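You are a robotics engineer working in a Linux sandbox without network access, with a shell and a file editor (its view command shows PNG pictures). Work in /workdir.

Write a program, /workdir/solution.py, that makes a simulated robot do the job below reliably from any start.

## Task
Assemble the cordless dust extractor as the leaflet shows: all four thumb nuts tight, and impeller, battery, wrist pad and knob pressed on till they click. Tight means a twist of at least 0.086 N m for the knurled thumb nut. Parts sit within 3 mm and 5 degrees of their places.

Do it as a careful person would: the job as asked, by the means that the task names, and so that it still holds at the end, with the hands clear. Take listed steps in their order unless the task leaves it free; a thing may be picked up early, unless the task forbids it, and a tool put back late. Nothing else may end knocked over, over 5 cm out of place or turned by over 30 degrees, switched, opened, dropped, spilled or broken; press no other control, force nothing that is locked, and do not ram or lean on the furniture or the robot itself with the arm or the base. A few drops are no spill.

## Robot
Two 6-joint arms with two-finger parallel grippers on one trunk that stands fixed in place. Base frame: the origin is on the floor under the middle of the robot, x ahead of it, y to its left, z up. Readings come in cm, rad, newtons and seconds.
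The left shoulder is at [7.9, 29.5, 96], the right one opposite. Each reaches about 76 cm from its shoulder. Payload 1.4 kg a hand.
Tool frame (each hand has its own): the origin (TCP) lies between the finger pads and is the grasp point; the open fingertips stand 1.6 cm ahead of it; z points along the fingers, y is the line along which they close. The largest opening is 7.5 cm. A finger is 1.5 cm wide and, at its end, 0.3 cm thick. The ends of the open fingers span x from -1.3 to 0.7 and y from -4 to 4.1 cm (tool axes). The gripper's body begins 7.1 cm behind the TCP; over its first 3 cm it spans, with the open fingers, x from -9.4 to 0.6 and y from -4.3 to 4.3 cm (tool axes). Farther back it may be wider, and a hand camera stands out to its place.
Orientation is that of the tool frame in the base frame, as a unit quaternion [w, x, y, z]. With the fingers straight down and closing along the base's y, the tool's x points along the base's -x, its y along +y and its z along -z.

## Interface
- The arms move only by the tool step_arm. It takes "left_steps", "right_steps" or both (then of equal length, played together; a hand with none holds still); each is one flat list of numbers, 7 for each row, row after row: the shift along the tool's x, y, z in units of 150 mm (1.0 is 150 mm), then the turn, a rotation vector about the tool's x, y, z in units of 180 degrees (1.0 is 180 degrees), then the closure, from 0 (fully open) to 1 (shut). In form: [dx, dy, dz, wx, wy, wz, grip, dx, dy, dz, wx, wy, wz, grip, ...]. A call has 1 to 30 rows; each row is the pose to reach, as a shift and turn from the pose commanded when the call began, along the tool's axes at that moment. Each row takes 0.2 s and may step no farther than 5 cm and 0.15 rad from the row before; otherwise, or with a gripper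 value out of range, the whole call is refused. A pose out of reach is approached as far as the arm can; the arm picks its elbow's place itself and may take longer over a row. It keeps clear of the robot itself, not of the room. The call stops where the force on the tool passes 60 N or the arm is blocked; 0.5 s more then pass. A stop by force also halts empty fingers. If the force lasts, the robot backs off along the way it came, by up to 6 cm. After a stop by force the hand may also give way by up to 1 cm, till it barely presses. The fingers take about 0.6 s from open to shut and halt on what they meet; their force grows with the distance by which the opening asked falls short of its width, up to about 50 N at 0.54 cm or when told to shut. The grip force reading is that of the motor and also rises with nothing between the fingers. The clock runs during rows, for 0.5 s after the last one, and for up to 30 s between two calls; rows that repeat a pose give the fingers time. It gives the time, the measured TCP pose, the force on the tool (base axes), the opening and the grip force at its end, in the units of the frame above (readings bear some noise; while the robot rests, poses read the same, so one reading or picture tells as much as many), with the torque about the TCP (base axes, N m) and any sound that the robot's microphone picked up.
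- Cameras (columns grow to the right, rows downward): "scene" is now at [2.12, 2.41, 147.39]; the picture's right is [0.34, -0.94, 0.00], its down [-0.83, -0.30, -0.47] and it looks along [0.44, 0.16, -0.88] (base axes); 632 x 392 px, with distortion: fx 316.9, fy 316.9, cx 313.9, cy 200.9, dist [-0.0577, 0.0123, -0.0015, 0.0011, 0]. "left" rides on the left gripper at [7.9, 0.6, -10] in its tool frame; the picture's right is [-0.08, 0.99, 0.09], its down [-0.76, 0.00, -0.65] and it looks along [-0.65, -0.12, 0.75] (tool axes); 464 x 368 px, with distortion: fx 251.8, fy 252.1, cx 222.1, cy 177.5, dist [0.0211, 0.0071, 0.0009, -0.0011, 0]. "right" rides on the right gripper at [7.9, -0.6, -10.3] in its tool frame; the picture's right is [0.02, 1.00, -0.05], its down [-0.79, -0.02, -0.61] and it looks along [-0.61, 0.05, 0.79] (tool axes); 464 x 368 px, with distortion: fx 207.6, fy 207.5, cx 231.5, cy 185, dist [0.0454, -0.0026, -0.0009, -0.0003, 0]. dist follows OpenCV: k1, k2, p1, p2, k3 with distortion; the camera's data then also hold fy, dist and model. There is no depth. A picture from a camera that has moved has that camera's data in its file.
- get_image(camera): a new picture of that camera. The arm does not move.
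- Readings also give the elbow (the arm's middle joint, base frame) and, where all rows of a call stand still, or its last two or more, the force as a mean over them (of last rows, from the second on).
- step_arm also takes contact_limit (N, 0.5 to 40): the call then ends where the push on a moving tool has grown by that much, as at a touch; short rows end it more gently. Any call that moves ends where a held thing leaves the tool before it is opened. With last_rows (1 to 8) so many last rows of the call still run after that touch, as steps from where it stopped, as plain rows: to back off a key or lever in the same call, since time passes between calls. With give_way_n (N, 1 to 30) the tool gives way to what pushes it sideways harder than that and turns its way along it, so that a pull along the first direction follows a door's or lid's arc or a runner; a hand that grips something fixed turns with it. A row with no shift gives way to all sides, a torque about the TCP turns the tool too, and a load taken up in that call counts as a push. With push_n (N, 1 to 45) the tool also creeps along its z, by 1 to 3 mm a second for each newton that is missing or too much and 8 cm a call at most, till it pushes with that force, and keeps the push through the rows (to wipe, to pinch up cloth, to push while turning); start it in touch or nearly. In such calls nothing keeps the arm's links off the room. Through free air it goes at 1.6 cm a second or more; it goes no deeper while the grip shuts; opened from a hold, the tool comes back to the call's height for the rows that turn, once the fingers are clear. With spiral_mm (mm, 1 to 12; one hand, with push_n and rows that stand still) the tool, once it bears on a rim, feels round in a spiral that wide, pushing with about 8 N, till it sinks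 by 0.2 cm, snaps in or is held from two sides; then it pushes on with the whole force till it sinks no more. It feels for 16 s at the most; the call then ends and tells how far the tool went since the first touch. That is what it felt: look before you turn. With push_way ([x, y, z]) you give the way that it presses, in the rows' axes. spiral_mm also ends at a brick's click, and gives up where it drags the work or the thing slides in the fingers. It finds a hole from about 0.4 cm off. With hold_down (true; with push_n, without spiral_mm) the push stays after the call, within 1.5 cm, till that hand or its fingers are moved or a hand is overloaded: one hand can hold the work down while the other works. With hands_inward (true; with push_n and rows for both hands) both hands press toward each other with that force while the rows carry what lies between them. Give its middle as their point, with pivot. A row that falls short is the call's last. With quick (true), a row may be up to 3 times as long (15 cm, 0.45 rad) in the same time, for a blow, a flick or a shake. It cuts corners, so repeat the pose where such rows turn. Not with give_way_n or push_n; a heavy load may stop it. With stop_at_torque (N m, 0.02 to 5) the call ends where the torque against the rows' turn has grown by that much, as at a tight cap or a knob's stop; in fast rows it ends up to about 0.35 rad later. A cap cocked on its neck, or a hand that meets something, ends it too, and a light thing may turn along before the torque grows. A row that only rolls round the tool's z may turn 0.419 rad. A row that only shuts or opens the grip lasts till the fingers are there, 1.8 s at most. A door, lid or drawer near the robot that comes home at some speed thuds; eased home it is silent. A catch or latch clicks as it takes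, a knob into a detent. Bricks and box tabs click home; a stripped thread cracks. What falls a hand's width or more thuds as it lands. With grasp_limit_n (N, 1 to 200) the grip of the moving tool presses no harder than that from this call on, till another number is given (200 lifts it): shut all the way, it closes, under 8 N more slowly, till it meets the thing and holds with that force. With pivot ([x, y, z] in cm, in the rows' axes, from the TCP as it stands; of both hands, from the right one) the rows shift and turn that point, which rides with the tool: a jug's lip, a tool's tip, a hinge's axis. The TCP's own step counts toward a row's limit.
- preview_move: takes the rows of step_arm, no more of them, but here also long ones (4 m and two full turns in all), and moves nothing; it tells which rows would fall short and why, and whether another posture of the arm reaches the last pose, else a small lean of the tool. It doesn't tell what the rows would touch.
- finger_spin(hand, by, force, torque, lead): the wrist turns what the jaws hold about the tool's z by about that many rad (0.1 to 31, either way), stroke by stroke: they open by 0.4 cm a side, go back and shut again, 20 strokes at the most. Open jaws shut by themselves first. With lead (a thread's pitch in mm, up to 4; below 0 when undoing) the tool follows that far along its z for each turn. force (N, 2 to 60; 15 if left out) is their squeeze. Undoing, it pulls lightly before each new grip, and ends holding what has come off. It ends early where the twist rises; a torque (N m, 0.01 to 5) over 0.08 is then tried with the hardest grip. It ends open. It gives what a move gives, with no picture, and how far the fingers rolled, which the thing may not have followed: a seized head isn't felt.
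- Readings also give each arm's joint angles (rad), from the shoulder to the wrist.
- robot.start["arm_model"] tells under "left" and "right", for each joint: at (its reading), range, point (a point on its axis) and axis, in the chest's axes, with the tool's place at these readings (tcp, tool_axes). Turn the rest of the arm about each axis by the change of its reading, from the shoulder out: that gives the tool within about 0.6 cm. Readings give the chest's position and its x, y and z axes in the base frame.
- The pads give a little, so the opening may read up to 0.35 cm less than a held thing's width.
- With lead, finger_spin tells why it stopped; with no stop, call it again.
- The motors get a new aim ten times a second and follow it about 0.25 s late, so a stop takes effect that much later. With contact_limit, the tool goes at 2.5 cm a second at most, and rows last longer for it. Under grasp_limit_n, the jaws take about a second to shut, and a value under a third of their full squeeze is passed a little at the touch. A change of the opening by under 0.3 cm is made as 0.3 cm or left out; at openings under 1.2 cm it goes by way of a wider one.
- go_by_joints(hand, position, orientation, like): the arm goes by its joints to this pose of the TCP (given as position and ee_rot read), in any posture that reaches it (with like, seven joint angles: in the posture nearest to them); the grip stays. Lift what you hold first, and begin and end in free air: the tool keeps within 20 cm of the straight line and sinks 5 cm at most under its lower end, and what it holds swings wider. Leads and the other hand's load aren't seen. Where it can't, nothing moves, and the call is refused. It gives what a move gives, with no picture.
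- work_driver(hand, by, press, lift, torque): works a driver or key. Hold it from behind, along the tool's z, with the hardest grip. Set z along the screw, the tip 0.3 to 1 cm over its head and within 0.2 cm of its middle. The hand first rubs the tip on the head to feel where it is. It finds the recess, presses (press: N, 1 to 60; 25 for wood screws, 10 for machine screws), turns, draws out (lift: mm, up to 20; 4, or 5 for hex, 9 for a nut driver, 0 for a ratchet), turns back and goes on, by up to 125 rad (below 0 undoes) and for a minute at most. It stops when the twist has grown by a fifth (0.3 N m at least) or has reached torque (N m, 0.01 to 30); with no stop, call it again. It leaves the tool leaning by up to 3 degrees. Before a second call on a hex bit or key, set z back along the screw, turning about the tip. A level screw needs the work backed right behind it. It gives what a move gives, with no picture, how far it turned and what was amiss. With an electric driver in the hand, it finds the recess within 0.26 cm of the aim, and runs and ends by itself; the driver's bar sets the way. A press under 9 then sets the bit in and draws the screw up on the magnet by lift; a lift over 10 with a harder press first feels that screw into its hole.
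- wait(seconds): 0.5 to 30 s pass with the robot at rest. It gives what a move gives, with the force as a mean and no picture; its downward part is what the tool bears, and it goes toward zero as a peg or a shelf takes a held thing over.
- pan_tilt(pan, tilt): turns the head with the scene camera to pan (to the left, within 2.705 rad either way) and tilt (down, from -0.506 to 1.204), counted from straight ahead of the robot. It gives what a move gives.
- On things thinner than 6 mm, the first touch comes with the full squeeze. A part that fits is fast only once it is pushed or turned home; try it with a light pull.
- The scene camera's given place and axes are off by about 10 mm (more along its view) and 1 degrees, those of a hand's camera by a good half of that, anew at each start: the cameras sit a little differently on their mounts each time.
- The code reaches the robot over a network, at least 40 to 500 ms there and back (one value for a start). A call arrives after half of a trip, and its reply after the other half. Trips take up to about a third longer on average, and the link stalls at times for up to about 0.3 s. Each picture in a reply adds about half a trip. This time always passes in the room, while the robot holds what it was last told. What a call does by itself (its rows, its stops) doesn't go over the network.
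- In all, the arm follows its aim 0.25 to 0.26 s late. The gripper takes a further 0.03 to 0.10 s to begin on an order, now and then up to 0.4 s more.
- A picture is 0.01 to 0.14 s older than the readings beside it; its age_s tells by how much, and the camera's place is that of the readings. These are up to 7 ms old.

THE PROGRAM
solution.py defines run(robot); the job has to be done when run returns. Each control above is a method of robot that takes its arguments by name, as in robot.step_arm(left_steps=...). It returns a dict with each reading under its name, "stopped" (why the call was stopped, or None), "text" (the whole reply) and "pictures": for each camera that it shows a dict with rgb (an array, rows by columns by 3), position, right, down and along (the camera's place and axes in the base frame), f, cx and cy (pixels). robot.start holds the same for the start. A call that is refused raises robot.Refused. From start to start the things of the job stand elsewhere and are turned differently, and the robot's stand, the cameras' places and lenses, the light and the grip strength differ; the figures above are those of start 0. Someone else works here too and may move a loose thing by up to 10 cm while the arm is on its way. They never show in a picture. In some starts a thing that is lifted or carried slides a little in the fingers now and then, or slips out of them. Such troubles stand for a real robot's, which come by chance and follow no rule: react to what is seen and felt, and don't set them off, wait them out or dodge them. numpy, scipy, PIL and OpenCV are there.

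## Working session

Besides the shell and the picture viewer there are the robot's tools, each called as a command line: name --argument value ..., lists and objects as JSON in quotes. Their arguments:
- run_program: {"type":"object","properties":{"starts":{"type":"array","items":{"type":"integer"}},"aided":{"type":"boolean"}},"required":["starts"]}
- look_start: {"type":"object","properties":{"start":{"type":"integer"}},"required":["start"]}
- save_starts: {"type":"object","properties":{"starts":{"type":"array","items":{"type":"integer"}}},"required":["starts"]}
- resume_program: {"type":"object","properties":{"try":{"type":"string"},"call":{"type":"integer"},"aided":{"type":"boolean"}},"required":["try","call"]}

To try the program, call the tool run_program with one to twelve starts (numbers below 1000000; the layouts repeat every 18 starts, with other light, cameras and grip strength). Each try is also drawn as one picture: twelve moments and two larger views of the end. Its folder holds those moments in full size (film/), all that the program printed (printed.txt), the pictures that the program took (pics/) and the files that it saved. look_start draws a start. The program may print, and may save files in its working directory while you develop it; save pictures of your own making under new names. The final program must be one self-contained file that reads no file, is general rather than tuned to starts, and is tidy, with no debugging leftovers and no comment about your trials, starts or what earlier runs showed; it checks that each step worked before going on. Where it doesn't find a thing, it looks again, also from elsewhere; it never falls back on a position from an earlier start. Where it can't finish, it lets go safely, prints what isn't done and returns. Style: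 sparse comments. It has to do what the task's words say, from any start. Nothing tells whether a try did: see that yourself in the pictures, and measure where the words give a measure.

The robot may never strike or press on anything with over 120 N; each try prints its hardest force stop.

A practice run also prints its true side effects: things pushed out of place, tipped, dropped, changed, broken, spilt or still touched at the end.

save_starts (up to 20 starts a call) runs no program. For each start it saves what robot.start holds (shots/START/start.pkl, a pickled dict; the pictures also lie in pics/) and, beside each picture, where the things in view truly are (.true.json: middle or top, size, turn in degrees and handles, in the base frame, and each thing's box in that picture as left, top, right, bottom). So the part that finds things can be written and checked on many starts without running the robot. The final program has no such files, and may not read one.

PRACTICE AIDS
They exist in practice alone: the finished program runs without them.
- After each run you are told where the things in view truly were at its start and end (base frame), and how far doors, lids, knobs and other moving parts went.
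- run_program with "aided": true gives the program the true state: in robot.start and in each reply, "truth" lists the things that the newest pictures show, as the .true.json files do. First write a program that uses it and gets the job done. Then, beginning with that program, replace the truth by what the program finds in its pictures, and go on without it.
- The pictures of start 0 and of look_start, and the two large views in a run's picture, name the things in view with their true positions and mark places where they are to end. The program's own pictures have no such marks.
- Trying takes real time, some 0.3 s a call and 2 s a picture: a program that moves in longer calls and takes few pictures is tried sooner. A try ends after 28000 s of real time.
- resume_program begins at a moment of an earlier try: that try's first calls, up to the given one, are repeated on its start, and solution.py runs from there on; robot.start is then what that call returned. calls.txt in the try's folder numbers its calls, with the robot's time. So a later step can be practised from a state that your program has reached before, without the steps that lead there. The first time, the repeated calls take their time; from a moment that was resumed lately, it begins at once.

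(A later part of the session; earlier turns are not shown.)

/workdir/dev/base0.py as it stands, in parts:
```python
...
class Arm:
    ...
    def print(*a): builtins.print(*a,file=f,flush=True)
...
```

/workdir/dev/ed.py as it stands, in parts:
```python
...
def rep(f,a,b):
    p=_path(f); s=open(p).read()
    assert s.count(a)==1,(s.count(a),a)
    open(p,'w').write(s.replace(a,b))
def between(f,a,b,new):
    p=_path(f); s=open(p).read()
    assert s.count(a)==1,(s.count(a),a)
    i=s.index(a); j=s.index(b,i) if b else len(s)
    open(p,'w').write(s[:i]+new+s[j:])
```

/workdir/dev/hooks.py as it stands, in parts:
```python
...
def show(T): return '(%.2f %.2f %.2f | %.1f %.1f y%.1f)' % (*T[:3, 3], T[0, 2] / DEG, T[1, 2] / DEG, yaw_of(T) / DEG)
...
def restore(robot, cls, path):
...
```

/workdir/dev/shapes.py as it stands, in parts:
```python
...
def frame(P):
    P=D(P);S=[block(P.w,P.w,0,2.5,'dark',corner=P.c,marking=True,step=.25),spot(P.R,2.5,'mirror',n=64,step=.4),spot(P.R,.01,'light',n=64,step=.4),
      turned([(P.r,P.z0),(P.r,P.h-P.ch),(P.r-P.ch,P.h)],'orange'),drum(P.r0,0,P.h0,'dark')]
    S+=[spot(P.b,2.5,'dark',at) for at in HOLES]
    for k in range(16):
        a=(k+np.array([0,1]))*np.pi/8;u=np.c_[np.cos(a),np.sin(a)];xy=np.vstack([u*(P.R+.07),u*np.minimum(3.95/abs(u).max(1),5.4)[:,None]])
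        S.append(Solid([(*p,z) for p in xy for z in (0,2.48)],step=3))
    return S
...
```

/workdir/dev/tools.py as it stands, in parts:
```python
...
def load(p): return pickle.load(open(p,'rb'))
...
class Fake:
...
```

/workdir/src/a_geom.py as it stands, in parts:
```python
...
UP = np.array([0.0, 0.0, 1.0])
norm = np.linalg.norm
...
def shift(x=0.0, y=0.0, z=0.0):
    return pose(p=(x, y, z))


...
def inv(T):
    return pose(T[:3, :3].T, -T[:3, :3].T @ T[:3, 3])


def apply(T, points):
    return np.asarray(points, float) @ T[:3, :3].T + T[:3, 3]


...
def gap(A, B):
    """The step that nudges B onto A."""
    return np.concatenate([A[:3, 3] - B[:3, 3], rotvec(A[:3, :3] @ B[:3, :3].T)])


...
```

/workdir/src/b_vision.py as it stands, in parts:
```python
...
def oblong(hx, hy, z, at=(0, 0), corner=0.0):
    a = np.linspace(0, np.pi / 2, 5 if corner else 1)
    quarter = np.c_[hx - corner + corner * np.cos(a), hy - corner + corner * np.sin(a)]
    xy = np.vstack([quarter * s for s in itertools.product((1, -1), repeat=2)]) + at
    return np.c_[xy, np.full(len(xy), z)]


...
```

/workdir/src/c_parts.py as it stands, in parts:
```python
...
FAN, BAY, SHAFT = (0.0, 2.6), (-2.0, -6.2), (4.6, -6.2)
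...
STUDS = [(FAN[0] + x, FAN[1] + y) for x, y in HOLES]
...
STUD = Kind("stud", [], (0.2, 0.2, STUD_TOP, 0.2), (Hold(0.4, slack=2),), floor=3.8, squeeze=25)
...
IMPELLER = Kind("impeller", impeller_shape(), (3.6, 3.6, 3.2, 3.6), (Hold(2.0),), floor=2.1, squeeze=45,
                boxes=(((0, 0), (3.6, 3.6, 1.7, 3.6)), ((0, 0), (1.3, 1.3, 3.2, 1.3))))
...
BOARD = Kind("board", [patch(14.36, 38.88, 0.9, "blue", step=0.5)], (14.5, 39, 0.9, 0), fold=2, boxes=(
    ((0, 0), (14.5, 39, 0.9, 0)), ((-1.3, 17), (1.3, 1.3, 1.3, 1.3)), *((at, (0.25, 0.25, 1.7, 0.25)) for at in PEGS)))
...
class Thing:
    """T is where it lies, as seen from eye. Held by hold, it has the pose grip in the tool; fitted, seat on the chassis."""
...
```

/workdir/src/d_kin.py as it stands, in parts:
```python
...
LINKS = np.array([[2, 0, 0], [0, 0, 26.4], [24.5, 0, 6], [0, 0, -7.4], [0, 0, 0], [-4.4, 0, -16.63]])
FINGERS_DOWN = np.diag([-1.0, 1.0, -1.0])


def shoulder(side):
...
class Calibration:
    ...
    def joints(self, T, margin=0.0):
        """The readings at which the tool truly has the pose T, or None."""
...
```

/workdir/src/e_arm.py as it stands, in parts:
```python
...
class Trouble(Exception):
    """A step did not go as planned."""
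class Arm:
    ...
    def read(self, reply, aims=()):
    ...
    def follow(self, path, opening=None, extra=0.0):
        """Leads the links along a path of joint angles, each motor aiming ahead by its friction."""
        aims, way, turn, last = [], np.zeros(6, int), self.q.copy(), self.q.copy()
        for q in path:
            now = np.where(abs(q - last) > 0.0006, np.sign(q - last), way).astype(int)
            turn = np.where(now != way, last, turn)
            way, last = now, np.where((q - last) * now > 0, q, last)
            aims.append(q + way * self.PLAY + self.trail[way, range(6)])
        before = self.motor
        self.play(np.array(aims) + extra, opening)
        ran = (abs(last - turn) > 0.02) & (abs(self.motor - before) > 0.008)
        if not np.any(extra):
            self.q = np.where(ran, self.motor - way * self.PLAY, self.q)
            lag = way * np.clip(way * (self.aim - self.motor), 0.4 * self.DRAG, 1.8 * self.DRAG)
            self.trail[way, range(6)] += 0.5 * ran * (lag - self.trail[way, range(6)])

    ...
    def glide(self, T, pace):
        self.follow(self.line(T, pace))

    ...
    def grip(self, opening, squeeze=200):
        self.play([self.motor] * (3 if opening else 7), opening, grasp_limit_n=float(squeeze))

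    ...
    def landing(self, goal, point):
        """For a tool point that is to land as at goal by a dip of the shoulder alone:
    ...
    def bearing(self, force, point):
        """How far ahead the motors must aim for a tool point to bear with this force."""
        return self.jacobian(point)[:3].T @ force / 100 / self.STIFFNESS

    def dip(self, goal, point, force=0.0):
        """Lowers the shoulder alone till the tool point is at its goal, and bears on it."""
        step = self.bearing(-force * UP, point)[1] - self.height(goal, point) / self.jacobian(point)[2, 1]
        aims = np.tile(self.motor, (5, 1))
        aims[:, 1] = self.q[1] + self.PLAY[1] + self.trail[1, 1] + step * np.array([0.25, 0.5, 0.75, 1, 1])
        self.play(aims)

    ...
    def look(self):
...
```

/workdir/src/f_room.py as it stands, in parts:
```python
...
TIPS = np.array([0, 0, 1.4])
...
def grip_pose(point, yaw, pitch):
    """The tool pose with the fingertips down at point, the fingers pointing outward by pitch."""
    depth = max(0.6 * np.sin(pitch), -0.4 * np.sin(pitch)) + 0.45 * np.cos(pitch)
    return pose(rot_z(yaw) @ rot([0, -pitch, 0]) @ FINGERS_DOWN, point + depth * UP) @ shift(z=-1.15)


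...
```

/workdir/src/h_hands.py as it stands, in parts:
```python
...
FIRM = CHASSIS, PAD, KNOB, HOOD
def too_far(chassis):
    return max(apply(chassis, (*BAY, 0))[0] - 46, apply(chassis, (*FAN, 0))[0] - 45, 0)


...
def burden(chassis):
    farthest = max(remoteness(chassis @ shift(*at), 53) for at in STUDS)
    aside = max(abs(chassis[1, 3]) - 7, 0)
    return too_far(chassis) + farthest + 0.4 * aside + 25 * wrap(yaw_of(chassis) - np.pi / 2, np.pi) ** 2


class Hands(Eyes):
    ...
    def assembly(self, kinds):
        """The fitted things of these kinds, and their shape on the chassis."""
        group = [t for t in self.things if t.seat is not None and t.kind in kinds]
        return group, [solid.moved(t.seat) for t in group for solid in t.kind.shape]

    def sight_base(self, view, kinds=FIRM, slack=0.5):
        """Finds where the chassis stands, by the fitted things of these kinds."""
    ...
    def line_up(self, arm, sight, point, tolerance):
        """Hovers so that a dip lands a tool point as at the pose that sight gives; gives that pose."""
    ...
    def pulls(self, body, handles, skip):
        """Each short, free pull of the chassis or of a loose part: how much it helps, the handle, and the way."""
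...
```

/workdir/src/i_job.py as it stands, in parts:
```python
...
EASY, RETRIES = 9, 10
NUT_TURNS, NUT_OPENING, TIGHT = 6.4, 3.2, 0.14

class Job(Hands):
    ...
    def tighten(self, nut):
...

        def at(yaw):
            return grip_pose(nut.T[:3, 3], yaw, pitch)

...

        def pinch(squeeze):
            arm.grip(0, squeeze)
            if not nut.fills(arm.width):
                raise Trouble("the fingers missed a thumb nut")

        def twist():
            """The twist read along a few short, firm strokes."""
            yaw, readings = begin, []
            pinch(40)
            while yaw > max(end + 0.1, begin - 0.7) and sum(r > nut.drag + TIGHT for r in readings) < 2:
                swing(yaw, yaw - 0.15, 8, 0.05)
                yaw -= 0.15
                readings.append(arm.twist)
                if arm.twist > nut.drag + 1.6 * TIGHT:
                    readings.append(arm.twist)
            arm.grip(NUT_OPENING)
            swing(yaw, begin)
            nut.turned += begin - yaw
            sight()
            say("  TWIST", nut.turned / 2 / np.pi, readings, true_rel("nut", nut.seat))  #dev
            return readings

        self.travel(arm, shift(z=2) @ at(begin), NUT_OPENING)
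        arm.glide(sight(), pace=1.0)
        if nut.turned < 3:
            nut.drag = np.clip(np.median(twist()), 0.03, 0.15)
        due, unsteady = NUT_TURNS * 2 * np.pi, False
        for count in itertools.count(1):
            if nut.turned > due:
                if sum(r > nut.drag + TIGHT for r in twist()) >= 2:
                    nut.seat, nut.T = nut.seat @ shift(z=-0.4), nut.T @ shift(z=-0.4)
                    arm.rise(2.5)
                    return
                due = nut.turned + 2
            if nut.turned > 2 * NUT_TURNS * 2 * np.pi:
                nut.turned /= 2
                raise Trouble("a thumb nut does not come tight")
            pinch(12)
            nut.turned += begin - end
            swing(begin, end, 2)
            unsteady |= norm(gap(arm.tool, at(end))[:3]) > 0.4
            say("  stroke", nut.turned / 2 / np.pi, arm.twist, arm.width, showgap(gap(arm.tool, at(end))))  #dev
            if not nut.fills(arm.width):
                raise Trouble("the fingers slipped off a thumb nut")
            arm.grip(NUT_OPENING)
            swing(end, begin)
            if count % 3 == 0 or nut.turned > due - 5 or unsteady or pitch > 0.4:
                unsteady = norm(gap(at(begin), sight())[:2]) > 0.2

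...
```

View /workdir/v/a.png

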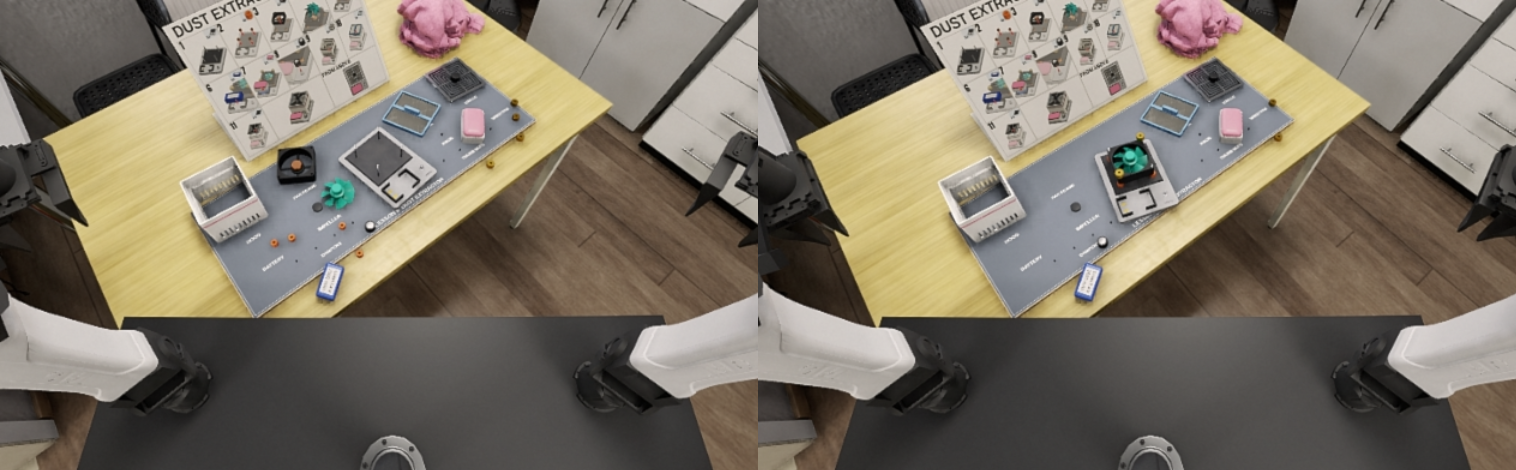

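```bash
cd /workdir; cat > /tmp/t2.py <<'E'
exec(open('/workdir/dev/tools.py').read())
for cp in ('cp_s05','cp_s06','cp_s07'):
    job=restore(Fake(),Job,'036_start128/'+cp)
    C=job.chassis
    print(cp,show(C.T),'burden',burden(C.T),too_far(C.T),'board',show(job.board.T))
    handles = job.assembly([IMPELLER])[0] or [Thing(STUD, None, seat=shift(*at)) for at in STUDS]
    handles += [Thing(PIN, None, seat=shift(*SHAFT))]
    P=sorted(job.pulls(C,handles,None),key=lambda p:-p[0])
    for g,h,w in P[:6]: print('  ',round(g,2),h and h.kind.name,w)
    hx, hy, _, corner = C.kind.size
    print((abs(apply(inv(job.board.T) @ C.T, oblong(hx, hy, 0.5, corner=corner))[:, :2]) - BOARD.size[:2]).max())
    print([(t.kind.name,t.T[:2,3].round(0)) for t in job.things if t.seat is None])
E
python3 /tmp/t2.py; sed -n 1,218p src/c_parts.py | grep -n "STUD\b\|PIN\|IMPELLER =\|NUT =\|CHASSIS =\|BOARD =" -A3 | cut -c1-200 | head -60
```

```text
cp_s05 (49.65 -0.05 77.46 | 0.0 0.0 y-52.3) burden 23.024455803399725 6.702483377307551 board (53.15 4.33 76.48 | 0.0 0.0 y38.1)
   0 None None
0.18673894050140483
[('impeller', array([45., 12.])), ('wrist pad', array([ 63., -19.])), ('hood', array([41., 35.])), ('filter', array([68., -5.])), ('grille', array([ 79., -16.])), ('battery', array([25., 12.])), ('knob', array([36.,  5.])), ('thumb nut', array([ 66., -30.])), ('thumb nut', array([ 53., -22.])), ('thumb nut', array([ 71., -30.])), ('thumb nut', array([ 61., -30.]))]
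cp_s06 (49.69 -0.13 77.44 | 0.1 0.1 y-52.2) burden 23.1622210824492 6.741391682447798 board (53.15 4.33 76.48 | 0.0 0.0 y38.1)
   4.42 knob's shaft [-1.62  1.18  0.  ]
   3.97 knob's shaft [-1.34  1.49  0.  ]
   3.34 knob's shaft [-1.    1.73  0.  ]
   2.39 knob's shaft [-0.91  0.41  0.  ]
   2.26 knob's shaft [-0.81  0.59  0.  ]
   2.02 knob's shaft [-0.67  0.74  0.  ]
0.20211591144556174
[('wrist pad', array([ 63., -19.])), ('hood', array([41., 35.])), ('filter', array([68., -5.])), ('grille', array([ 79., -16.])), ('battery', array([25., 12.])), ('knob', array([36.,  5.])), ('thumb nut', array([ 66., -30.])), ('thumb nut', array([ 53., -22.])), ('thumb nut', array([ 71., -30.])), ('thumb nut', array([ 61., -30.]))]
cp_s07 (48.11 3.32 77.40 | -0.0 0.4 y-70.5) burden 12.000868170213806 5.5584438519720365 board (53.15 4.33 76.48 | 0.0 0.0 y38.1)
   0 None None
0.7243647754382998
[('wrist pad', array([ 63., -19.])), ('hood', array([41., 35.])), ('filter', array([68., -5.])), ('grille', array([ 79., -16.])), ('battery', array([25., 12.])), ('thumb nut', array([ 66., -30.])), ('thumb nut', array([ 71., -30.])), ('thumb nut', array([ 61., -30.]))]
158:CHASSIS = Kind("chassis", chassis_shape(), (6.7, 9.2, 6, 0.8), fold=1, boxes=(
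159-    ((0, 0), (6.7, 9.2, DECK, 0.8)), (FAN, (5.45, 5.45, PLATE, 0)), (SHAFT, (0.4, 0.4, SHAFT_TOP, 0.4)),
160-    *(((BAY[0] + x, BAY[1]), (0.15, 2.2, 2.5, 0)) for x in (-3.65, 3.65)), *((at, (0.2, 0.2, STUD_TOP, 0.2)) for at in STUDS)))
161:STUD = Kind("stud", [], (0.2, 0.2, STUD_TOP, 0.2), (Hold(0.4, slack=2),), floor=3.8, squeeze=25)
162:PIN = Kind("knob's shaft", [], (0.3, 0.3, SHAFT_TOP, 0.3), (Hold(0.6, slack=1.6),), floor=1.7, squeeze=25)
163-SPOT = Kind("spot", [], (0, 0, 1, 0), tuple(Hold(0, slack=0.3, cost=3 * abs(lean), lean=lean) for lean in np.arange(-3, 4) * 0.28))
164-DAMPER = Kind("damper", [turned([(0.63, 0), (0.7, 0.07), (0.7, 0.93), (0.63, 1)], "orange"), spot(0.23, 0.93, "dark", n=32)],
165-              (0.7, 0.7, 1, 0.7), round_holds(1.4), squeeze=13, give=0.8, count=4)
166:NUT = Kind("thumb nut", nut_shape(), (0.88, 0.88, 1.3, 0.88), round_holds(1.75), squeeze=20, count=4)
167-KNOB = Kind("knob", [turned([(1.09, 0), (1.08, 1.36), (0.96, 1.48)], "dark"), spot(0.76, 1.48, "light", n=32)],
168-            (1.1, 1.1, 1.5, 1.1), round_holds(2.15))
169-FRAME = Kind("fan frame", frame_shape(), (4, 4, 2.5, 0.5), hub_holds(2.36), 4, floor=0.45, squeeze=40, weight=0.35)
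170:IMPELLER = Kind("impeller", impeller_shape(), (3.6, 3.6, 3.2, 3.6), (Hold(2.0),), floor=2.1, squeeze=45,
171-                boxes=(((0, 0), (3.6, 3.6, 1.7, 3.6)), ((0, 0), (1.3, 1.3, 3.2, 1.3))))
172-BATTERY = Kind("battery", battery_shape(), (3.45, 1.85, 1.9, 0.5),
173-               (Hold(3.7), Hold(3.7, slack=0.7, cost=1), Hold(6.85, yaw=np.pi / 2, slack=0.65, cost=2)), 2, floor=0.6, weight=0.4)
--
185:BOARD = Kind("board", [patch(14.36, 38.88, 0.9, "blue", step=0.5)], (14.5, 39, 0.9, 0), fold=2, boxes=(
186-    ((0, 0), (14.5, 39, 0.9, 0)), ((-1.3, 17), (1.3, 1.3, 1.3, 1.3)), *((at, (0.25, 0.25, 1.7, 0.25)) for at in PEGS)))
187-SHELF = Kind("robot's shelf", [block(16.4, 58, 0, 6.8, step=50)], (16.2, 58, 6.6, 0))
188-
```

```bash
cd /workdir; grep -v "^ *[0-9.]* *call" runs/036_start128/out.txt | awk '$1>=1419 && $1<=1720' | grep -v "trim\|stock\|held\|line_up" | cut -c1-170 | grep -n "DRAG\|TIGHT\|TWIST\|TROUB\|PECK\|started\|stroke" ; dev/rp 036_start128 1622 1685
```

```text
13:1446.7 DRAG [ 4.6 -6.2] [-4.85  3.53  0.  ] (48.66 -0.25 77.57 | -0.0 -0.2 y-46.6) [4.8 -5.4 0.4 mm | -0.2 -0.5 -0.6]
15:1450.7 DRAG [ 4.6 -6.2] [-4.01  4.46  0.  ] (48.24 1.21 77.53 | 0.0 -0.1 y-53.9) [2.0 -2.5 0.2 mm | -0.6 -0.4 -0.5]
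17:1454.6 DRAG [ 4.6 -6.2] [-2.    3.46  0.  ] (47.58 2.46 77.47 | 0.0 -0.1 y-60.3) [-2.3 -6.4 0.0 mm | -0.9 0.8 -0.4]
19:1458.3 DRAG [ 4.6 -6.2] [-1.    1.73  0.  ] (47.48 3.69 77.51 | -0.1 -0.2 y-68.0) [0.0 -0.1 0.2 mm | -0.4 -0.1 -0.2]
53:1554.2 PECK 0 height 0.07 [0.5 0.6 0.8 mm | -0.3 0.3 -0.5] TRUE(-1.0 -0.5 1.0 mm y-167 t0)
54:1559.5   started 1.44 0.05 TRUE(-1.0 -0.5 -0.0 mm y110 t0)
58:1566.5 TIGHTEN left 20.0 2.4
62:1592.2   TWIST 0.35 [0.08, 0.04, 0.07, 0.1, 0.04] TRUE(-1.0 -0.5 -0.0 mm y68 t0)
63:1599.9   stroke 0.73 0.07 1.71 [-0.7 -0.4 1.2 mm | -0.1 0.3 0.4]
64:1613.8   stroke 1.11 0.08 1.67 [-0.7 0.1 1.5 mm | 0.1 0.2 0.3]
65:1627.6   stroke 1.49 0.09 1.67 [-0.7 1.1 -1.1 mm | 0.1 0.4 0.6]
67:1641.9   stroke 1.88 0.03 1.71 [-0.9 1.1 1.3 mm | 0.0 0.4 0.6]
68:1650.7 TROUBLE the fingers missed a thumb nut
71:1659.5 TIGHTEN left 20.0 2.4
74:1675.6   stroke 2.26 0.08 1.75 [-1.2 0.5 -3.0 mm | 0.8 0.3 0.2]
75:1684.5 TROUBLE the fingers missed a thumb nut
78:1693.1 TIGHTEN left 20.0 2.2
81:1708.4   stroke 2.61 0.07 1.75 [-1.6 -0.2 -0.3 mm | 0.4 0.3 -0.0]
82:1717.0 TROUBLE the fingers missed a thumb nut
1622.5 a-m 1 4 -7 6 2 -7 F 4 -1 1 w 1.71 12.8 (51.49 8.95 84.85 | 13.7 14.0 y46.2) 
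1627.6 a-m -8 38 -19 19 -17 -24 F -10 4 2 w 1.67 12.7 (51.84 9.64 84.88 | -1.2 -19.5 y-94.5) 
1629.0 a-m -2 -8 0 -5 0 6 F 4 0 0 w 3.19 0.1 (51.65 9.72 84.48 | -1.8 -19.2 y-98.3) 
1634.2 a-m 9 18 -5 3 17 22 F -9 5 -1 w 3.19 0.1 (51.51 8.87 84.91 | 13.5 13.9 y47.2) 
1636.7 a-m 2 6 -10 6 0 -5 F 5 -2 1 w 1.71 13.3 (51.48 8.88 84.98 | 13.5 13.9 y46.7) 
1641.9 a-m -7 40 -3 11 -15 -24 F -10 3 2 w 1.71 12.8 (51.82 9.62 84.96 | -1.2 -19.6 y-94.7) 
1643.2 a-m 0 -2 3 -6 1 5 F 1 -1 0 w 3.19 0.1 (51.76 9.64 84.92 | -1.5 -19.5 y-96.0) 
1648.5 a-m 3 26 -19 -100 28 36 F -11 6 2 w 3.15 0.1 (48.59 9.77 84.57 | 7.6 16.1 y87.2) 
1650.7 a-m 2 5 -8 7 0 0 F 1 0 0 w 0.0 20.1 (48.59 9.78 84.60 | 7.7 16.1 y86.4) 
1651.9 a-m 0 -1 3 -2 0 0 F 1 -1 1 w 0.0 20.4 (48.63 9.76 84.64 | 7.8 16.0 y85.7) 
1653.5 a-m 0 0 0 0 0 0 F 1 -1 0 w 0.8 0.0 (48.63 9.76 84.64 | 7.8 16.0 y85.7) 
1655.2 a-m 8 -29 -7 9 1 15 F 7 -3 1 w 0.8 0.1 (49.13 9.58 90.48 | 10.0 14.9 y68.5) 
1659.5 a-m -9 -24 17 -11 -15 -20 F 4 3 2 w 0.8 0.0 (25.97 48.01 97.78 | 5.1 3.6 y36.0) 
1661.9 a-m 1 -2 1 0 4 7 F 0 1 1 w 0.8 0.0 (25.99 48.01 97.80 | 5.2 3.5 y32.6) 
1666.1 a-m 10 29 -30 -3 18 17 F -8 4 0 w 3.19 0.0 (51.51 9.16 86.48 | 16.2 11.1 y35.0) 
1668.2 a-m 10 32 3 -4 -11 -19 F 0 1 1 w 3.19 0.1 (51.25 9.07 84.61 | 16.1 10.6 y34.2) 
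1670.4 a-m 2 -2 3 5 2 -1 F 0 1 0 w 1.75 12.9 (51.40 8.97 84.67 | 16.4 10.4 y32.0) 
1675.6 a-m 10 33 -8 9 -27 -24 F -7 3 1 w 1.75 12.5 (51.74 9.59 84.59 | -5.2 -18.3 y-107.5) 
1676.9 a-m 2 -1 0 1 1 4 F -2 1 0 w 3.23 0.1 (51.77 9.65 84.52 | -5.3 -18.3 y-107.7) 
1682.3 a-m 5 30 -24 -96 30 37 F -13 6 2 w 3.19 0.0 (48.78 9.89 84.67 | 10.8 12.7 y68.6) 
1684.5 a-m 1 4 -5 3 2 -5 F 4 -2 1 w 0.0 6.5 (48.78 9.87 84.72 | 10.9 12.7 y67.6) 
```

```bash
cd /workdir; cat > /tmp/lag3.py <<'E'
exec(open('/workdir/dev/tools.py').read())
import pickle,sys
D=pickle.load(open('/tmp/lag.pk','rb'))
rows=[]
for s,L in D.items():
  for hand,side in (('left',1),('right',-1)):
    R=[d for d in L if d['hand']==hand]
    for a,b in zip(R,R[1:]):
        d=b['motor']-a['motor']
        if b['g']>3 or abs(d).max()<0.05: continue
        rows.append((b['motor'][2],*d,*(b['aim']-b['motor'])))
A=np.array(rows)
for lo,hi in ((.4,.6),(.6,.75),(.75,.9),(.9,1.1),(1.1,1.4),(1.4,1.7),(1.7,2.2)):
    B=A[(A[:,0]>lo)&(A[:,0]<=hi)]
    t=''
    for j in (1,2,3):
        for sg in (1,-1):
            x=B[(B[:,1+j]*sg>0.03),7+j]*1e3; x=x[x*sg>-8]
            t+=' | %d%s %3d %5.1f %4.1f'%(j,'+-'[sg<0],len(x),np.median(x) if len(x) else 0,1.48*np.median(abs(x-np.median(x))) if len(x) else 0)
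    print(lo,t)
E
python3 /tmp/lag3.py
```

```text
0.4  | 1+   9  22.2  7.1 | 1-   1 -42.4  0.0 | 2+   1   4.0  0.0 | 2-  17 -11.7 14.3 | 3+  15  14.8  8.9 | 3-   4  -6.5  9.5
0.6  | 1+  15  25.5  6.6 | 1-   2 -28.9  0.5 | 2+   9  10.0 14.8 | 2-  28 -18.9 14.2 | 3+  24  14.0 10.3 | 3-  14 -19.6  4.2
0.75  | 1+  23  26.3  4.3 | 1-   3 -40.3  7.1 | 2+  13  11.2 11.1 | 2-  34 -17.5 11.3 | 3+  32  11.8  6.7 | 3-  25 -15.4  8.0
0.9  | 1+  45  27.7  4.5 | 1-  23 -34.7  3.4 | 2+  23  13.1  6.5 | 2-  69 -20.9  7.9 | 3+  52  14.9  6.4 | 3-  59 -14.2  4.3
1.1  | 1+  79  24.8  3.3 | 1-  83 -34.0  3.8 | 2+  78  13.9  5.7 | 2- 133 -18.9  5.3 | 3+ 148  13.6  4.6 | 3- 120 -15.7  5.5
1.4  | 1+  62  23.4  3.3 | 1- 103 -30.0  4.3 | 2+  84  14.6  5.8 | 2-  91 -21.0  4.8 | 3+ 130  15.0  4.4 | 3- 118 -15.4  4.8
1.7  | 1+  86  21.1  3.1 | 1- 182 -22.4  4.8 | 2+ 206  15.1  3.8 | 2-  48 -20.2  4.1 | 3+ 162  12.9  3.5 | 3- 167 -16.5  4.8
```

```bash
cd /workdir; cat > /tmp/e1.py <<'E'
exec(open('/workdir/dev/ed.py').read())
rep('e_arm',"""            self.trail[way, range(6)] += 0.5 * ran""","""            ran[1:4] &= self.q[2] > STRETCHED
            self.trail[way, range(6)] += 0.5 * ran""")
rep('d_kin',"""FINGERS_DOWN = np.diag([-1.0, 1.0, -1.0])
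""","""FINGERS_DOWN = np.diag([-1.0, 1.0, -1.0])
STRETCHED = 0.9
""")
between('i_job',"        def at(yaw):\n            return grip_pose(nut.T","        def pinch(squeeze):",'''        def at(yaw, lift=0.0):
            return grip_pose(nut.T[:3, 3] + (lift + 0.3 * max(1 - nut.turned / NUT_RUN, 0)) * UP, yaw, pitch)

        def swing(a, b, push=0.0, pace=0.125):
            """Turns the hand from yaw a to yaw b: bearing down, or else lifted clear of the frame."""
            n, lift = int(abs(b - a) / pace) + 1, 0 if push else 0.6
            path = [arm.cal.joints(at(a + (b - a) * k / n, lift)) for k in (*range(bool(push), n), n - 0.4, n - 0.1, n)]
            if any(q is None for q in path):
                raise Trouble("the nut has moved out of reach")
            arm.follow(path, extra=arm.bearing(-push * UP, TIPS))

        def sight():
            self.sight_base(self.look(arm), (*FIRM, FRAME))
            return at(begin)

        def settle(in_doubt):
            if in_doubt or norm(arm.landing(at(begin), TIPS)[0][:2]) > 0.3:
                self.line_up(arm, sight, TIPS, 0.2)
            arm.dip(at(begin), TIPS)

        def go_back(yaw, in_doubt):
            arm.grip(NUT_OPENING)
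            swing(yaw, begin)
            settle(in_doubt)

''')
rep('i_job',"""            arm.grip(NUT_OPENING)
            swing(yaw, begin)
            nut.turned += begin - yaw
            sight()
""","""            nut.turned += begin - yaw
            go_back(yaw, True)
""")
rep('i_job',"""        arm.glide(sight(), pace=1.0)
        if nut.turned < 3:""","""        settle(True)
        if nut.turned < 3:""")
rep('i_job',"due, unsteady = NUT_TURNS * 2 * np.pi, False","due = NUT_RUN")
rep('i_job',"nut.turned > 2 * NUT_TURNS * 2 * np.pi","nut.turned > 2 * NUT_RUN")
rep('i_job',"NUT_TURNS, NUT_OPENING, TIGHT = 6.4, 3.2, 0.14","NUT_RUN, NUT_OPENING, TIGHT = 6.4 * 2 * np.pi, 3.2, 0.14")
rep('i_job',"""            unsteady |= norm(gap(arm.tool, at(end))[:3]) > 0.4
""","")
rep('i_job',"""            arm.grip(NUT_OPENING)
            swing(end, begin)
            if count % 3 == 0 or nut.turned > due - 5 or unsteady or pitch > 0.4:
                unsteady = norm(gap(at(begin), sight())[:2]) > 0.2
""","""            go_back(end, count % 3 == 0 or nut.turned > due or arm.q[2] < STRETCHED or norm(gap(arm.tool, at(end))[:2]) > 0.35)
""")
E
python3 /tmp/e1.py; cat dev/ed.py; sed -n '/def tighten/,/def persist/p' src/i_job.py; grep -n "NUT_TURNS" src/* dev/*.py
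```

```text
def _path(f): return '/workdir/' + (f if '/' in f else f'src/{f}.py')
def rep(f,a,b):
    p=_path(f); s=open(p).read()
    assert s.count(a)==1,(s.count(a),a)
    open(p,'w').write(s.replace(a,b))
def between(f,a,b,new):
    p=_path(f); s=open(p).read()
    assert s.count(a)==1,(s.count(a),a)
    i=s.index(a); j=s.index(b,i) if b else len(s)
    open(p,'w').write(s[:i]+new+s[j:])
    def tighten(self, nut):
        """Runs a nut down with a grip light enough to slip, then twists it with a firm one till it is tight."""
        arm, pitch, begin, end = self.stroke_plan(nut)
        nut.hold = NUT.holds[0]
        say("TIGHTEN", arm.hand, pitch / DEG, begin - end); DEV["tag"] = "tighten"  #dev

        def at(yaw, lift=0.0):
            return grip_pose(nut.T[:3, 3] + (lift + 0.3 * max(1 - nut.turned / NUT_RUN, 0)) * UP, yaw, pitch)

        def swing(a, b, push=0.0, pace=0.125):
            """Turns the hand from yaw a to yaw b: bearing down, or else lifted clear of the frame."""
            n, lift = int(abs(b - a) / pace) + 1, 0 if push else 0.6
            path = [arm.cal.joints(at(a + (b - a) * k / n, lift)) for k in (*range(bool(push), n), n - 0.4, n - 0.1, n)]
            if any(q is None for q in path):
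                raise Trouble("the nut has moved out of reach")
            arm.follow(path, extra=arm.bearing(-push * UP, TIPS))

        def sight():
            self.sight_base(self.look(arm), (*FIRM, FRAME))
            return at(begin)

        def settle(in_doubt):
            if in_doubt or norm(arm.landing(at(begin), TIPS)[0][:2]) > 0.3:
                self.line_up(arm, sight, TIPS, 0.2)
            arm.dip(at(begin), TIPS)

        def go_back(yaw, in_doubt):
            arm.grip(NUT_OPENING)
            swing(yaw, begin)
            settle(in_doubt)

        def pinch(squeeze):
            arm.grip(0, squeeze)
            if not nut.fills(arm.width):
                raise Trouble("the fingers missed a thumb nut")

        def twist():
            """The twist read along a few short, firm strokes."""
            yaw, readings = begin, []
            pinch(40)
            while yaw > max(end + 0.1, begin - 0.7) and sum(r > nut.drag + TIGHT for r in readings) < 2:
                swing(yaw, yaw - 0.15, 8, 0.05)
                yaw -= 0.15
                readings.append(arm.twist)
                if arm.twist > nut.drag + 1.6 * TIGHT:
                    readings.append(arm.twist)
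            nut.turned += begin - yaw
            go_back(yaw, True)
            say("  TWIST", nut.turned / 2 / np.pi, readings, true_rel("nut", nut.seat))  #dev
            return readings

        self.travel(arm, shift(z=2) @ at(begin), NUT_OPENING)
        settle(True)
        if nut.turned < 3:
            nut.drag = np.clip(np.median(twist()), 0.03, 0.15)
        due = NUT_RUN
        for count in itertools.count(1):
            if nut.turned > due:
                if sum(r > nut.drag + TIGHT for r in twist()) >= 2:
                    nut.seat, nut.T = nut.seat @ shift(z=-0.4), nut.T @ shift(z=-0.4)
                    arm.rise(2.5)
                    return
                due = nut.turned + 2
            if nut.turned > 2 * NUT_RUN:
                nut.turned /= 2
                raise Trouble("a thumb nut does not come tight")
            pinch(12)
            nut.turned += begin - end
            swing(begin, end, 2)
            say("  stroke", nut.turned / 2 / np.pi, arm.twist, arm.width, showgap(gap(arm.tool, at(end))))  #dev
            if not nut.fills(arm.width):
                raise Trouble("the fingers slipped off a thumb nut")
            go_back(end, count % 3 == 0 or nut.turned > due or arm.q[2] < STRETCHED or norm(gap(arm.tool, at(end))[:2]) > 0.35)

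    def persist(self, action, *args):
```

```bash
cd /workdir; python3 - <<'E'
exec(open('/workdir/dev/ed.py').read())
rep('i_job',"""            n, lift = int(abs(b - a) / pace) + 1, 0 if push else 0.6
            path = [arm.cal.joints(at(a + (b - a) * k / n, lift)) for k in (*range(bool(push), n), n - 0.4, n - 0.1, n)]
""","""            n, (lift, lead_in) = int(abs(b - a) / pace) + 1, (0, ()) if push else (0.6, (0, 0, 0))
            path = [arm.cal.joints(at(a + (b - a) * k / n, lift)) for k in (*lead_in, *range(1, n), n - 0.4, n - 0.1, n)]
""")
E
cat dev/full.py; cat dev/build.sh; cat dev/multi; cat src/z_main.py; grep -n "def restore" -B12 -A22 dev/hooks.py
```

```text
def run(robot):
    DEV['patience'] = 5; first = 0; t0 = time.time()
    try:
        if robot.start['clock'] > 1:
            q = np.r_[robot.start['left_joint angles'], robot.start['right_joint angles']][[0, 1, 3, 4, 5, 6, 7, 8, 10, 11, 12, 13]]
            import glob
            far = lambda p: abs(np.concatenate([a[0]['motor'] for a in pickle.load(open(p, 'rb'))['arms']]) - q).max()
            p = min(sorted(glob.glob('/workdir/runs/*/cp_s*.pkl'))[::-1], key=far); say('restore', p, far(p))
            H = restore(robot, Job, p[len('/workdir/runs/'):-4]); first = int(p.split('cp_s')[1][:2])
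        else:
            H = Job(Counted(robot)); H.get_ready()
        for k in [k for k in ONLY if k >= first]:
            checkpoint(H, 's%02d' % k); say('STEP', k, STEPS[k].kind.name, 'real', int(time.time() - t0)); DEV['deadline'] = min(time.time() + 4200, t0 + LIMIT)
            try: H.do(STEPS[k])
            except Exception as e:
                say('FAILED', k, e, '' if isinstance(e, Trouble) else traceback.format_exc()); print('failed', k, e)
                if DEV['tag'] != 'tighten': return
                DEV['deadline'] = t0 + LIMIT; H.recover()
        H.park(); H.overview(); say('FINAL', *[s.kind.name[-4:] + true_rel(s.kind.name, s.seat)[4:] for s in STEPS], 'real', int(time.time() - t0))
    except Exception: say('CRASH', traceback.format_exc()); print('crash')
LIMIT = 5400
ONLY = range(16)
#!/bin/bash
# usage: build.sh [experiment.py]   (dev build)   |  build.sh final
cd /workdir
if [ "$1" = final ]; then cat src/[a-z]_*.py | grep -v '#dev$' > solution.py
else cat src/[a-z]_*.py dev/hooks.py "$@" > solution.py; fi
python3 -c "exec(open('/workdir/solution.py').read())" && wc -l solution.py
#!/usr/bin/env python3
# multi RUN start:n,n start:n [size=] [r=] [cols=]
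import sys; A=sys.argv[1:]; exec(open('/workdir/dev/tools.py').read())
o=dict(size=330,r=0,cols=4); ims=[]
for a in A[1:]:
    if '=' in a: o[a.split('=')[0]]=int(a.split('=')[1])
for a in A[1:]:
    if ':' not in a: continue
    s,ns=a.split(':'); L=runlog(f'{A[0]}_*start{s}')
    for n in map(int,ns.split(',')):
        v=[mkview(d) for d in L if d['kind']=='view' and d['n']==n][0]; F=[type('F',(),d) for d in L if d['kind']=='fit' and d['n']==n]; r=o['r']
        if r: ims.append(draw(v,fits=F,s=o['size']/2/r,box=around(v,apply(v.tool,(0,0,2)),r),text=f'{s}:{n} {v.tag}',gamma=.75))
        else: ims.append(draw(v,fits=F,s=o['size']/v.size[0],text=f'{s}:{n} {v.tag}',gamma=.75,flip=hasattr(v,'tool')))
sheet(ims,o['cols'],'/workdir/v/a.png')

def run(robot):
    job, left = Job(robot), list(STEPS)
    try:
        job.get_ready()
        while left:
            job.do(left[0])
            left.pop(0)
    except (Trouble, robot.Refused) as trouble:
        print(f"Stopped: {trouble}. Not done: {', '.join(step.kind.name for step in left)}.")
        with contextlib.suppress(Trouble, robot.Refused):
            job.recover()
    with contextlib.suppress(Trouble, robot.Refused):
        job.park()
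34-    c = truth_of('chassis'); ts = truth_of(name)
35-    if not c or not ts: return ''
36-    C = tpose(c[0]); t = min(ts, key=lambda t: norm(apply(inv(C), t['centre'])[:2] - near[:2, 3])); T = inv(C) @ tpose(t)
37-    return 'TRUE(%.1f %.1f %.1f mm y%.0f t%d)' % (*(T[:3, 3] - near[:3, 3]) * 10, yaw_of(T) / DEG, t['tilt'])
38-def dev_where(H, arm, seat):
39-    if not DEV['truth']: return ''
40-    H.look(arm); return true_rel(arm.held.kind.name, seat)
41-def checkpoint(H, name):
42-    plain = lambda o, *no: {k: v for k, v in vars(o).items() if k not in no}
43-    d = dict(active=H.active and H.active.hand, last={k.name: v for k, v in H.last_seen.items()}, n=H.robot.n, views=DEV['n'], board=H.board.T, shelf=H.shelf.T, things=[(t.kind.name, plain(t, 'kind', 'hold')) for t in H.things], rest={k: v for k, v in vars(H).items() if isinstance(v, (np.ndarray, float, int, str))},
44-             arms=[(plain(a, 'robot', 'cal', 'held', 'reply', 'sounds', 'first_view'), plain(a.cal), H.things.index(a.held) if a.held else None) for a in H.arms])
45-    pickle.dump(d, open(f'cp_{name}.pkl', 'wb')); say('CHECKPOINT', name, 'call', H.robot.n)
46:def restore(robot, cls, path):
47-    d = pickle.load(open('/workdir/runs/' + path + '.pkl', 'rb')); H = cls(Counted(robot, d['n'])); DEV['n'] = d['views']; vars(H).update(d['rest'])
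48-    kinds = {k.name: k for k in globals().values() if isinstance(k, Kind)}
49-    H.things = [Thing(kinds[n], v['T']) for n, v in d['things']]
50-    for t, (n, v) in zip(H.things, d['things']): vars(t).update(v)
51-    H.board = Thing(BOARD, d['board']); H.shelf.T = d.get('shelf', shift(*np.mean([a[1]['x'][:3] for a in d['arms']], 0) + 79 * UP)); H.chassis = [t for t in H.things if t.kind is CHASSIS][0]
52-    for a, (u, c, h) in zip(H.arms, d['arms']): vars(a).update(u); vars(a.cal).update(c); a.held = None if h is None else H.things[h]
53-    for a in H.arms:
54-        if 'cov' in vars(a.cal): del a.cal.cov; a.cal.x[:18] = a.cal.USUAL[:18]; a.cal.solve(8)
55-    H.active = {a.hand: a for a in H.arms}.get(d.get('active')); H.last_seen = {kinds[k]: v for k, v in d.get('last', {}).items()}; H.chassis.seat = np.eye(4)
56-    return H
```

```bash
cd /workdir; grep CHECKPOINT runs/036_start128/out.txt | sed -n 7,10p; printf 'LIMIT = 13000\nONLY = range(9)\n' > dev/only.py; dev/build.sh dev/full.py dev/only.py
```

```text
 669.8 CHECKPOINT s06 call 407
1096.5 CHECKPOINT s07 call 582
1419.2 CHECKPOINT s08 call 744
1854.8 CHECKPOINT s09 call 939
2514 solution.py
```

resume_program --try "036_start128" --call 582 --aided true

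```text
start 128: the program ran to its end; ended at 2075 s after 458 calls; force stops 0; side effects: none; picture: runs/037_start128/film.png
truly, at the start (base frame, cm): extractor chassis middle [52.1, 1.0, 78.3], turned -45.0 degrees; rubber damper middle [33.6, 23.8, 75.8], turned -62.0 degrees; rubber damper middle [34.7, 20.4, 75.8], turned -115.0 degrees; rubber damper middle [37.4, 10.2, 75.8], turned -63.0 degrees; rubber damper middle [31.5, 6.5, 74.9], turned 127.0 degrees; fan frame middle [52.3, 21.2, 76.6], turned 6.0 degrees; extractor hood middle [41.8, 34.1, 79.5], turned 33.0 degrees; pleated filter middle [68.0, -5.0, 76.4], turned 152.0 degrees; top grille middle [79.3, -16.4, 76.4], turned 32.0 degrees; fan impeller middle [45.2, 11.6, 76.9], turned 77.0 degrees; knurled thumb nut middle [66.4, -30.1, 76.0], turned -147.0 degrees; knurled thumb nut middle [71.1, -30.5, 76.0], turned 43.0 degrees; knurled thumb nut middle [53.2, -22.5, 75.1], turned 62.0 degrees; knurled thumb nut middle [60.9, -30.6, 75.1], turned -90.0 degrees; battery pack middle [25.4, 11.9, 75.9], turned 164.0 degrees; wrist pad middle [63.2, -19.1, 77.1], turned -5.0 degrees
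truly, at the end (base frame, cm): extractor chassis middle [48.7, 3.3, 78.3], turned -68.0 degrees; fan frame middle [51.0, 4.4, 79.5], turned -68.0 degrees; extractor hood middle [41.8, 34.1, 79.5], turned 33.0 degrees; pleated filter middle [68.0, -5.0, 76.4], turned 152.0 degrees; top grille middle [79.4, -16.5, 76.4], turned 32.0 degrees; fan impeller middle [51.0, 4.4, 80.3], turned 45.0 degrees; knurled thumb nut middle [55.7, 2.4, 81.4], turned -128.0 degrees; knurled thumb nut middle [53.0, 9.0, 81.4], turned 48.0 degrees; knurled thumb nut middle [46.4, 6.3, 81.4], turned 44.0 degrees; knurled thumb nut middle [60.9, -30.6, 75.1], turned -90.0 degrees; battery pack middle [25.3, 11.7, 75.9], turned 162.0 degrees; wrist pad middle [63.2, -19.2, 77.1], turned -5.0 degrees; speed knob middle [33.6, 9.5, 76.1], turned -50.0 degrees
```

```bash
cd /workdir; ls -d runs/037*; dev/sm 037; grep -v "^ *[0-9.]* *call" runs/037_start128/out.txt | grep "TIGHTEN\|TWIST\|stroke\|TROUBLE\|FINAL\|FAILED\|CRASH" | cut -c1-150 | head -70
```

```text
runs/037_start128
128 (2) |7@0 R30 lu6.TT|8@1635 R40 lu47 > L26.TT END@2074 real 2140
1175.5 TIGHTEN left 30.0 1.4
1215.0   TWIST 0.2 [0.11, 0.13, 0.09, 0.07, 0.11] TRUE(-0.5 -0.1 -0.0 mm y-107 t0)
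1220.7   stroke 0.42 0.08 1.71 [-0.7 4.3 -4.2 mm | 0.6 0.9 0.4]
1234.5   stroke 0.64 0.08 1.71 [0.0 3.1 0.9 mm | 0.0 0.2 0.6]
1252.1   stroke 0.86 0.08 1.71 [1.1 3.1 1.7 mm | -0.1 0.4 0.7]
1266.3   stroke 1.09 0.09 1.67 [-0.5 4.4 0.0 mm | 0.2 0.5 0.7]
1279.9   stroke 1.31 0.09 1.67 [-0.3 4.2 1.4 mm | 0.3 0.4 0.7]
1294.0   stroke 1.53 0.13 1.71 [-0.5 4.2 2.8 mm | -0.1 0.5 0.5]
1307.6   stroke 1.76 0.12 1.71 [-0.5 3.5 -0.2 mm | 0.1 0.5 0.6]
1321.4   stroke 1.98 0.09 1.67 [-0.8 3.7 1.7 mm | -0.0 0.5 0.7]
1335.2   stroke 2.2 0.12 1.67 [0.1 1.1 2.8 mm | -0.3 -0.1 0.6]
1351.0   stroke 2.42 0.09 1.67 [-0.2 3.0 -0.3 mm | 0.1 0.3 0.7]
1364.6   stroke 2.65 0.06 1.71 [-0.7 3.6 3.4 mm | -0.0 0.3 0.7]
1378.2   stroke 2.87 0.09 1.71 [-1.0 4.8 -1.5 mm | 0.3 0.8 0.7]
1392.0   stroke 3.09 0.08 1.67 [-0.4 2.4 0.6 mm | -0.3 0.4 0.5]
1407.5   stroke 3.32 0.13 1.67 [1.3 1.2 1.0 mm | -0.4 0.0 0.4]
1423.5   stroke 3.54 0.08 1.71 [0.7 0.8 3.0 mm | -0.4 0.0 0.5]
1439.2   stroke 3.76 0.1 1.71 [1.4 0.5 3.7 mm | -0.7 -0.2 0.5]
1455.0   stroke 3.98 0.09 1.71 [0.4 1.7 -0.2 mm | -0.4 0.2 0.3]
1470.8   stroke 4.21 0.11 1.67 [1.2 0.9 2.1 mm | -0.5 0.1 0.3]
1484.2   stroke 4.43 0.13 1.67 [-0.5 4.9 3.2 mm | 0.2 0.8 0.6]
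1497.7   stroke 4.65 0.08 1.71 [-0.1 2.6 3.5 mm | -0.1 0.3 0.5]
1511.2   stroke 4.87 0.09 1.75 [-1.8 4.5 -2.6 mm | 0.3 0.6 0.6]
1524.6   stroke 5.1 0.08 1.71 [-1.6 3.6 -0.5 mm | 0.2 0.6 0.4]
1538.4   stroke 5.32 0.1 1.67 [-0.4 2.6 -1.4 mm | -0.1 0.2 0.8]
1554.2   stroke 5.54 0.09 1.67 [1.0 0.9 2.4 mm | -0.6 -0.2 0.5]
1570.4   stroke 5.77 0.08 1.71 [0.3 2.7 1.3 mm | -0.2 0.3 0.4]
1586.0   stroke 5.99 0.14 1.71 [1.9 -0.8 5.5 mm | -0.8 -0.3 0.4]
1602.0   stroke 6.21 0.24 1.71 [1.5 -1.2 4.1 mm | -0.8 -0.2 0.6]
1615.9   stroke 6.43 0.2 1.75 [1.5 -1.7 3.4 mm | -0.7 -0.0 0.6]
1633.4   TWIST 6.46 [0.34, 0.34] TRUE(-0.0 0.6 -4.0 mm y-63 t0)
1743.5 TIGHTEN left 20.0 2.4
1781.0   TWIST 0.33 [0.1, 0.11, 0.09, 0.12, 0.1] TRUE(-0.4 0.3 -0.0 mm y89 t0)
1788.3   stroke 0.71 0.11 1.71 [-2.3 -1.5 -4.4 mm | 0.9 0.7 -0.1]
1807.1   stroke 1.09 0.1 1.75 [-2.5 -2.8 -3.0 mm | 0.3 0.3 -0.2]
1823.8   stroke 1.48 0.08 1.71 [-2.2 -3.1 -0.5 mm | 0.0 0.2 0.1]
1840.8   stroke 1.86 0.07 1.67 [0.2 0.4 2.0 mm | -0.1 0.1 0.5]
1859.9   stroke 2.24 0.07 1.67 [-1.2 -2.6 1.7 mm | -0.1 0.2 -0.2]
1878.7   stroke 2.62 0.06 1.71 [-1.9 -2.7 -5.2 mm | 0.2 0.5 -0.2]
1895.5   stroke 3.0 0.07 1.75 [-2.6 -1.1 -4.3 mm | 0.6 0.6 -0.0]
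1912.6   stroke 3.39 0.08 1.71 [-0.7 0.6 0.6 mm | -0.0 -0.1 0.0]
1929.4   stroke 3.77 0.07 1.67 [-1.0 0.6 -0.3 mm | -0.0 -0.0 0.4]
1946.4   stroke 4.15 0.1 1.67 [-2.4 -1.7 -5.1 mm | 0.5 0.5 -0.1]
1963.3   stroke 4.53 0.07 1.67 [-2.6 -1.4 -4.6 mm | 0.4 0.2 0.0]
1980.3   stroke 4.91 0.02 1.71 [-0.4 1.0 3.3 mm | -0.0 0.3 0.3]
1997.5   stroke 5.3 0.1 1.75 [-0.4 0.7 -0.4 mm | -0.0 0.1 0.3]
2014.2   stroke 5.68 0.08 1.71 [-0.7 0.9 2.5 mm | -0.0 0.1 0.5]
2031.1   stroke 6.06 0.22 1.67 [-0.9 1.7 -2.9 mm | 0.4 0.4 1.1]
2048.6   stroke 6.44 0.12 1.71 [-0.5 -5.1 -3.1 mm | -1.0 0.3 0.0]
2067.9   TWIST 6.46 [0.78, 0.78] TRUE(-1.0 -0.5 -4.0 mm y116 t0)
2074.1 FINAL mper mper mper mper rame(-1.6 -0.6 -0.3 mm y0 t0) ller(-1.6 -0.6 -0.3 mm y113 t0)  nut(-0.7 -0.3 -4.0 mm y112 t0)  nut(-1.2 -0.2 -4.0 mm 
```

```bash
cd /workdir; W=170 dev/lg 036_start127 395 483 | head -40
```

```text
 408.6 PECK 0 height 1.34 [0.8 1.4 13.4 | 0 0 -0.1] TRUE(-1.5 0 5.7 y35 t10)
 414.4 press 20 1.22 
 418.5 CONFIRM 84 impeller (0.33, 37, 0.99, 0.7) TRUE(-1.4 -1.0 6.7 y35 t10)
 426.1 CONFIRM 85 impeller (0.34, 39, 0.71, 1.3) TRUE(-1.4 -1.0 6.7 y35 t10)
 426.1 CONFIRM 86 impeller (0.45, 54, 0.87, 6.0) TRUE(-1.4 -1.0 6.7 y35 t10)
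 426.1 TROUBLE the impeller does not sit in its place
 438.3 PICK impeller right (38.81 -5.10 81.79 | -5.5 7.4 y-14.7) pitch 16.38 0.0
 461.6 PECK 0 height 1.32 [-1.4 3.0 13.2 | 0.8 0.2 -0.1] TRUE(0.5 0 5.7 y34 t10)
 467.2 press 20 1.14 
 472.0 CONFIRM 93 impeller (0.81, 105, 0.07, 2.3) TRUE(-0.5 0 0.7 y35 t0)
 481.1 !! right None {'heard': 'snap'}
 481.1 press 20 -0.18 
```

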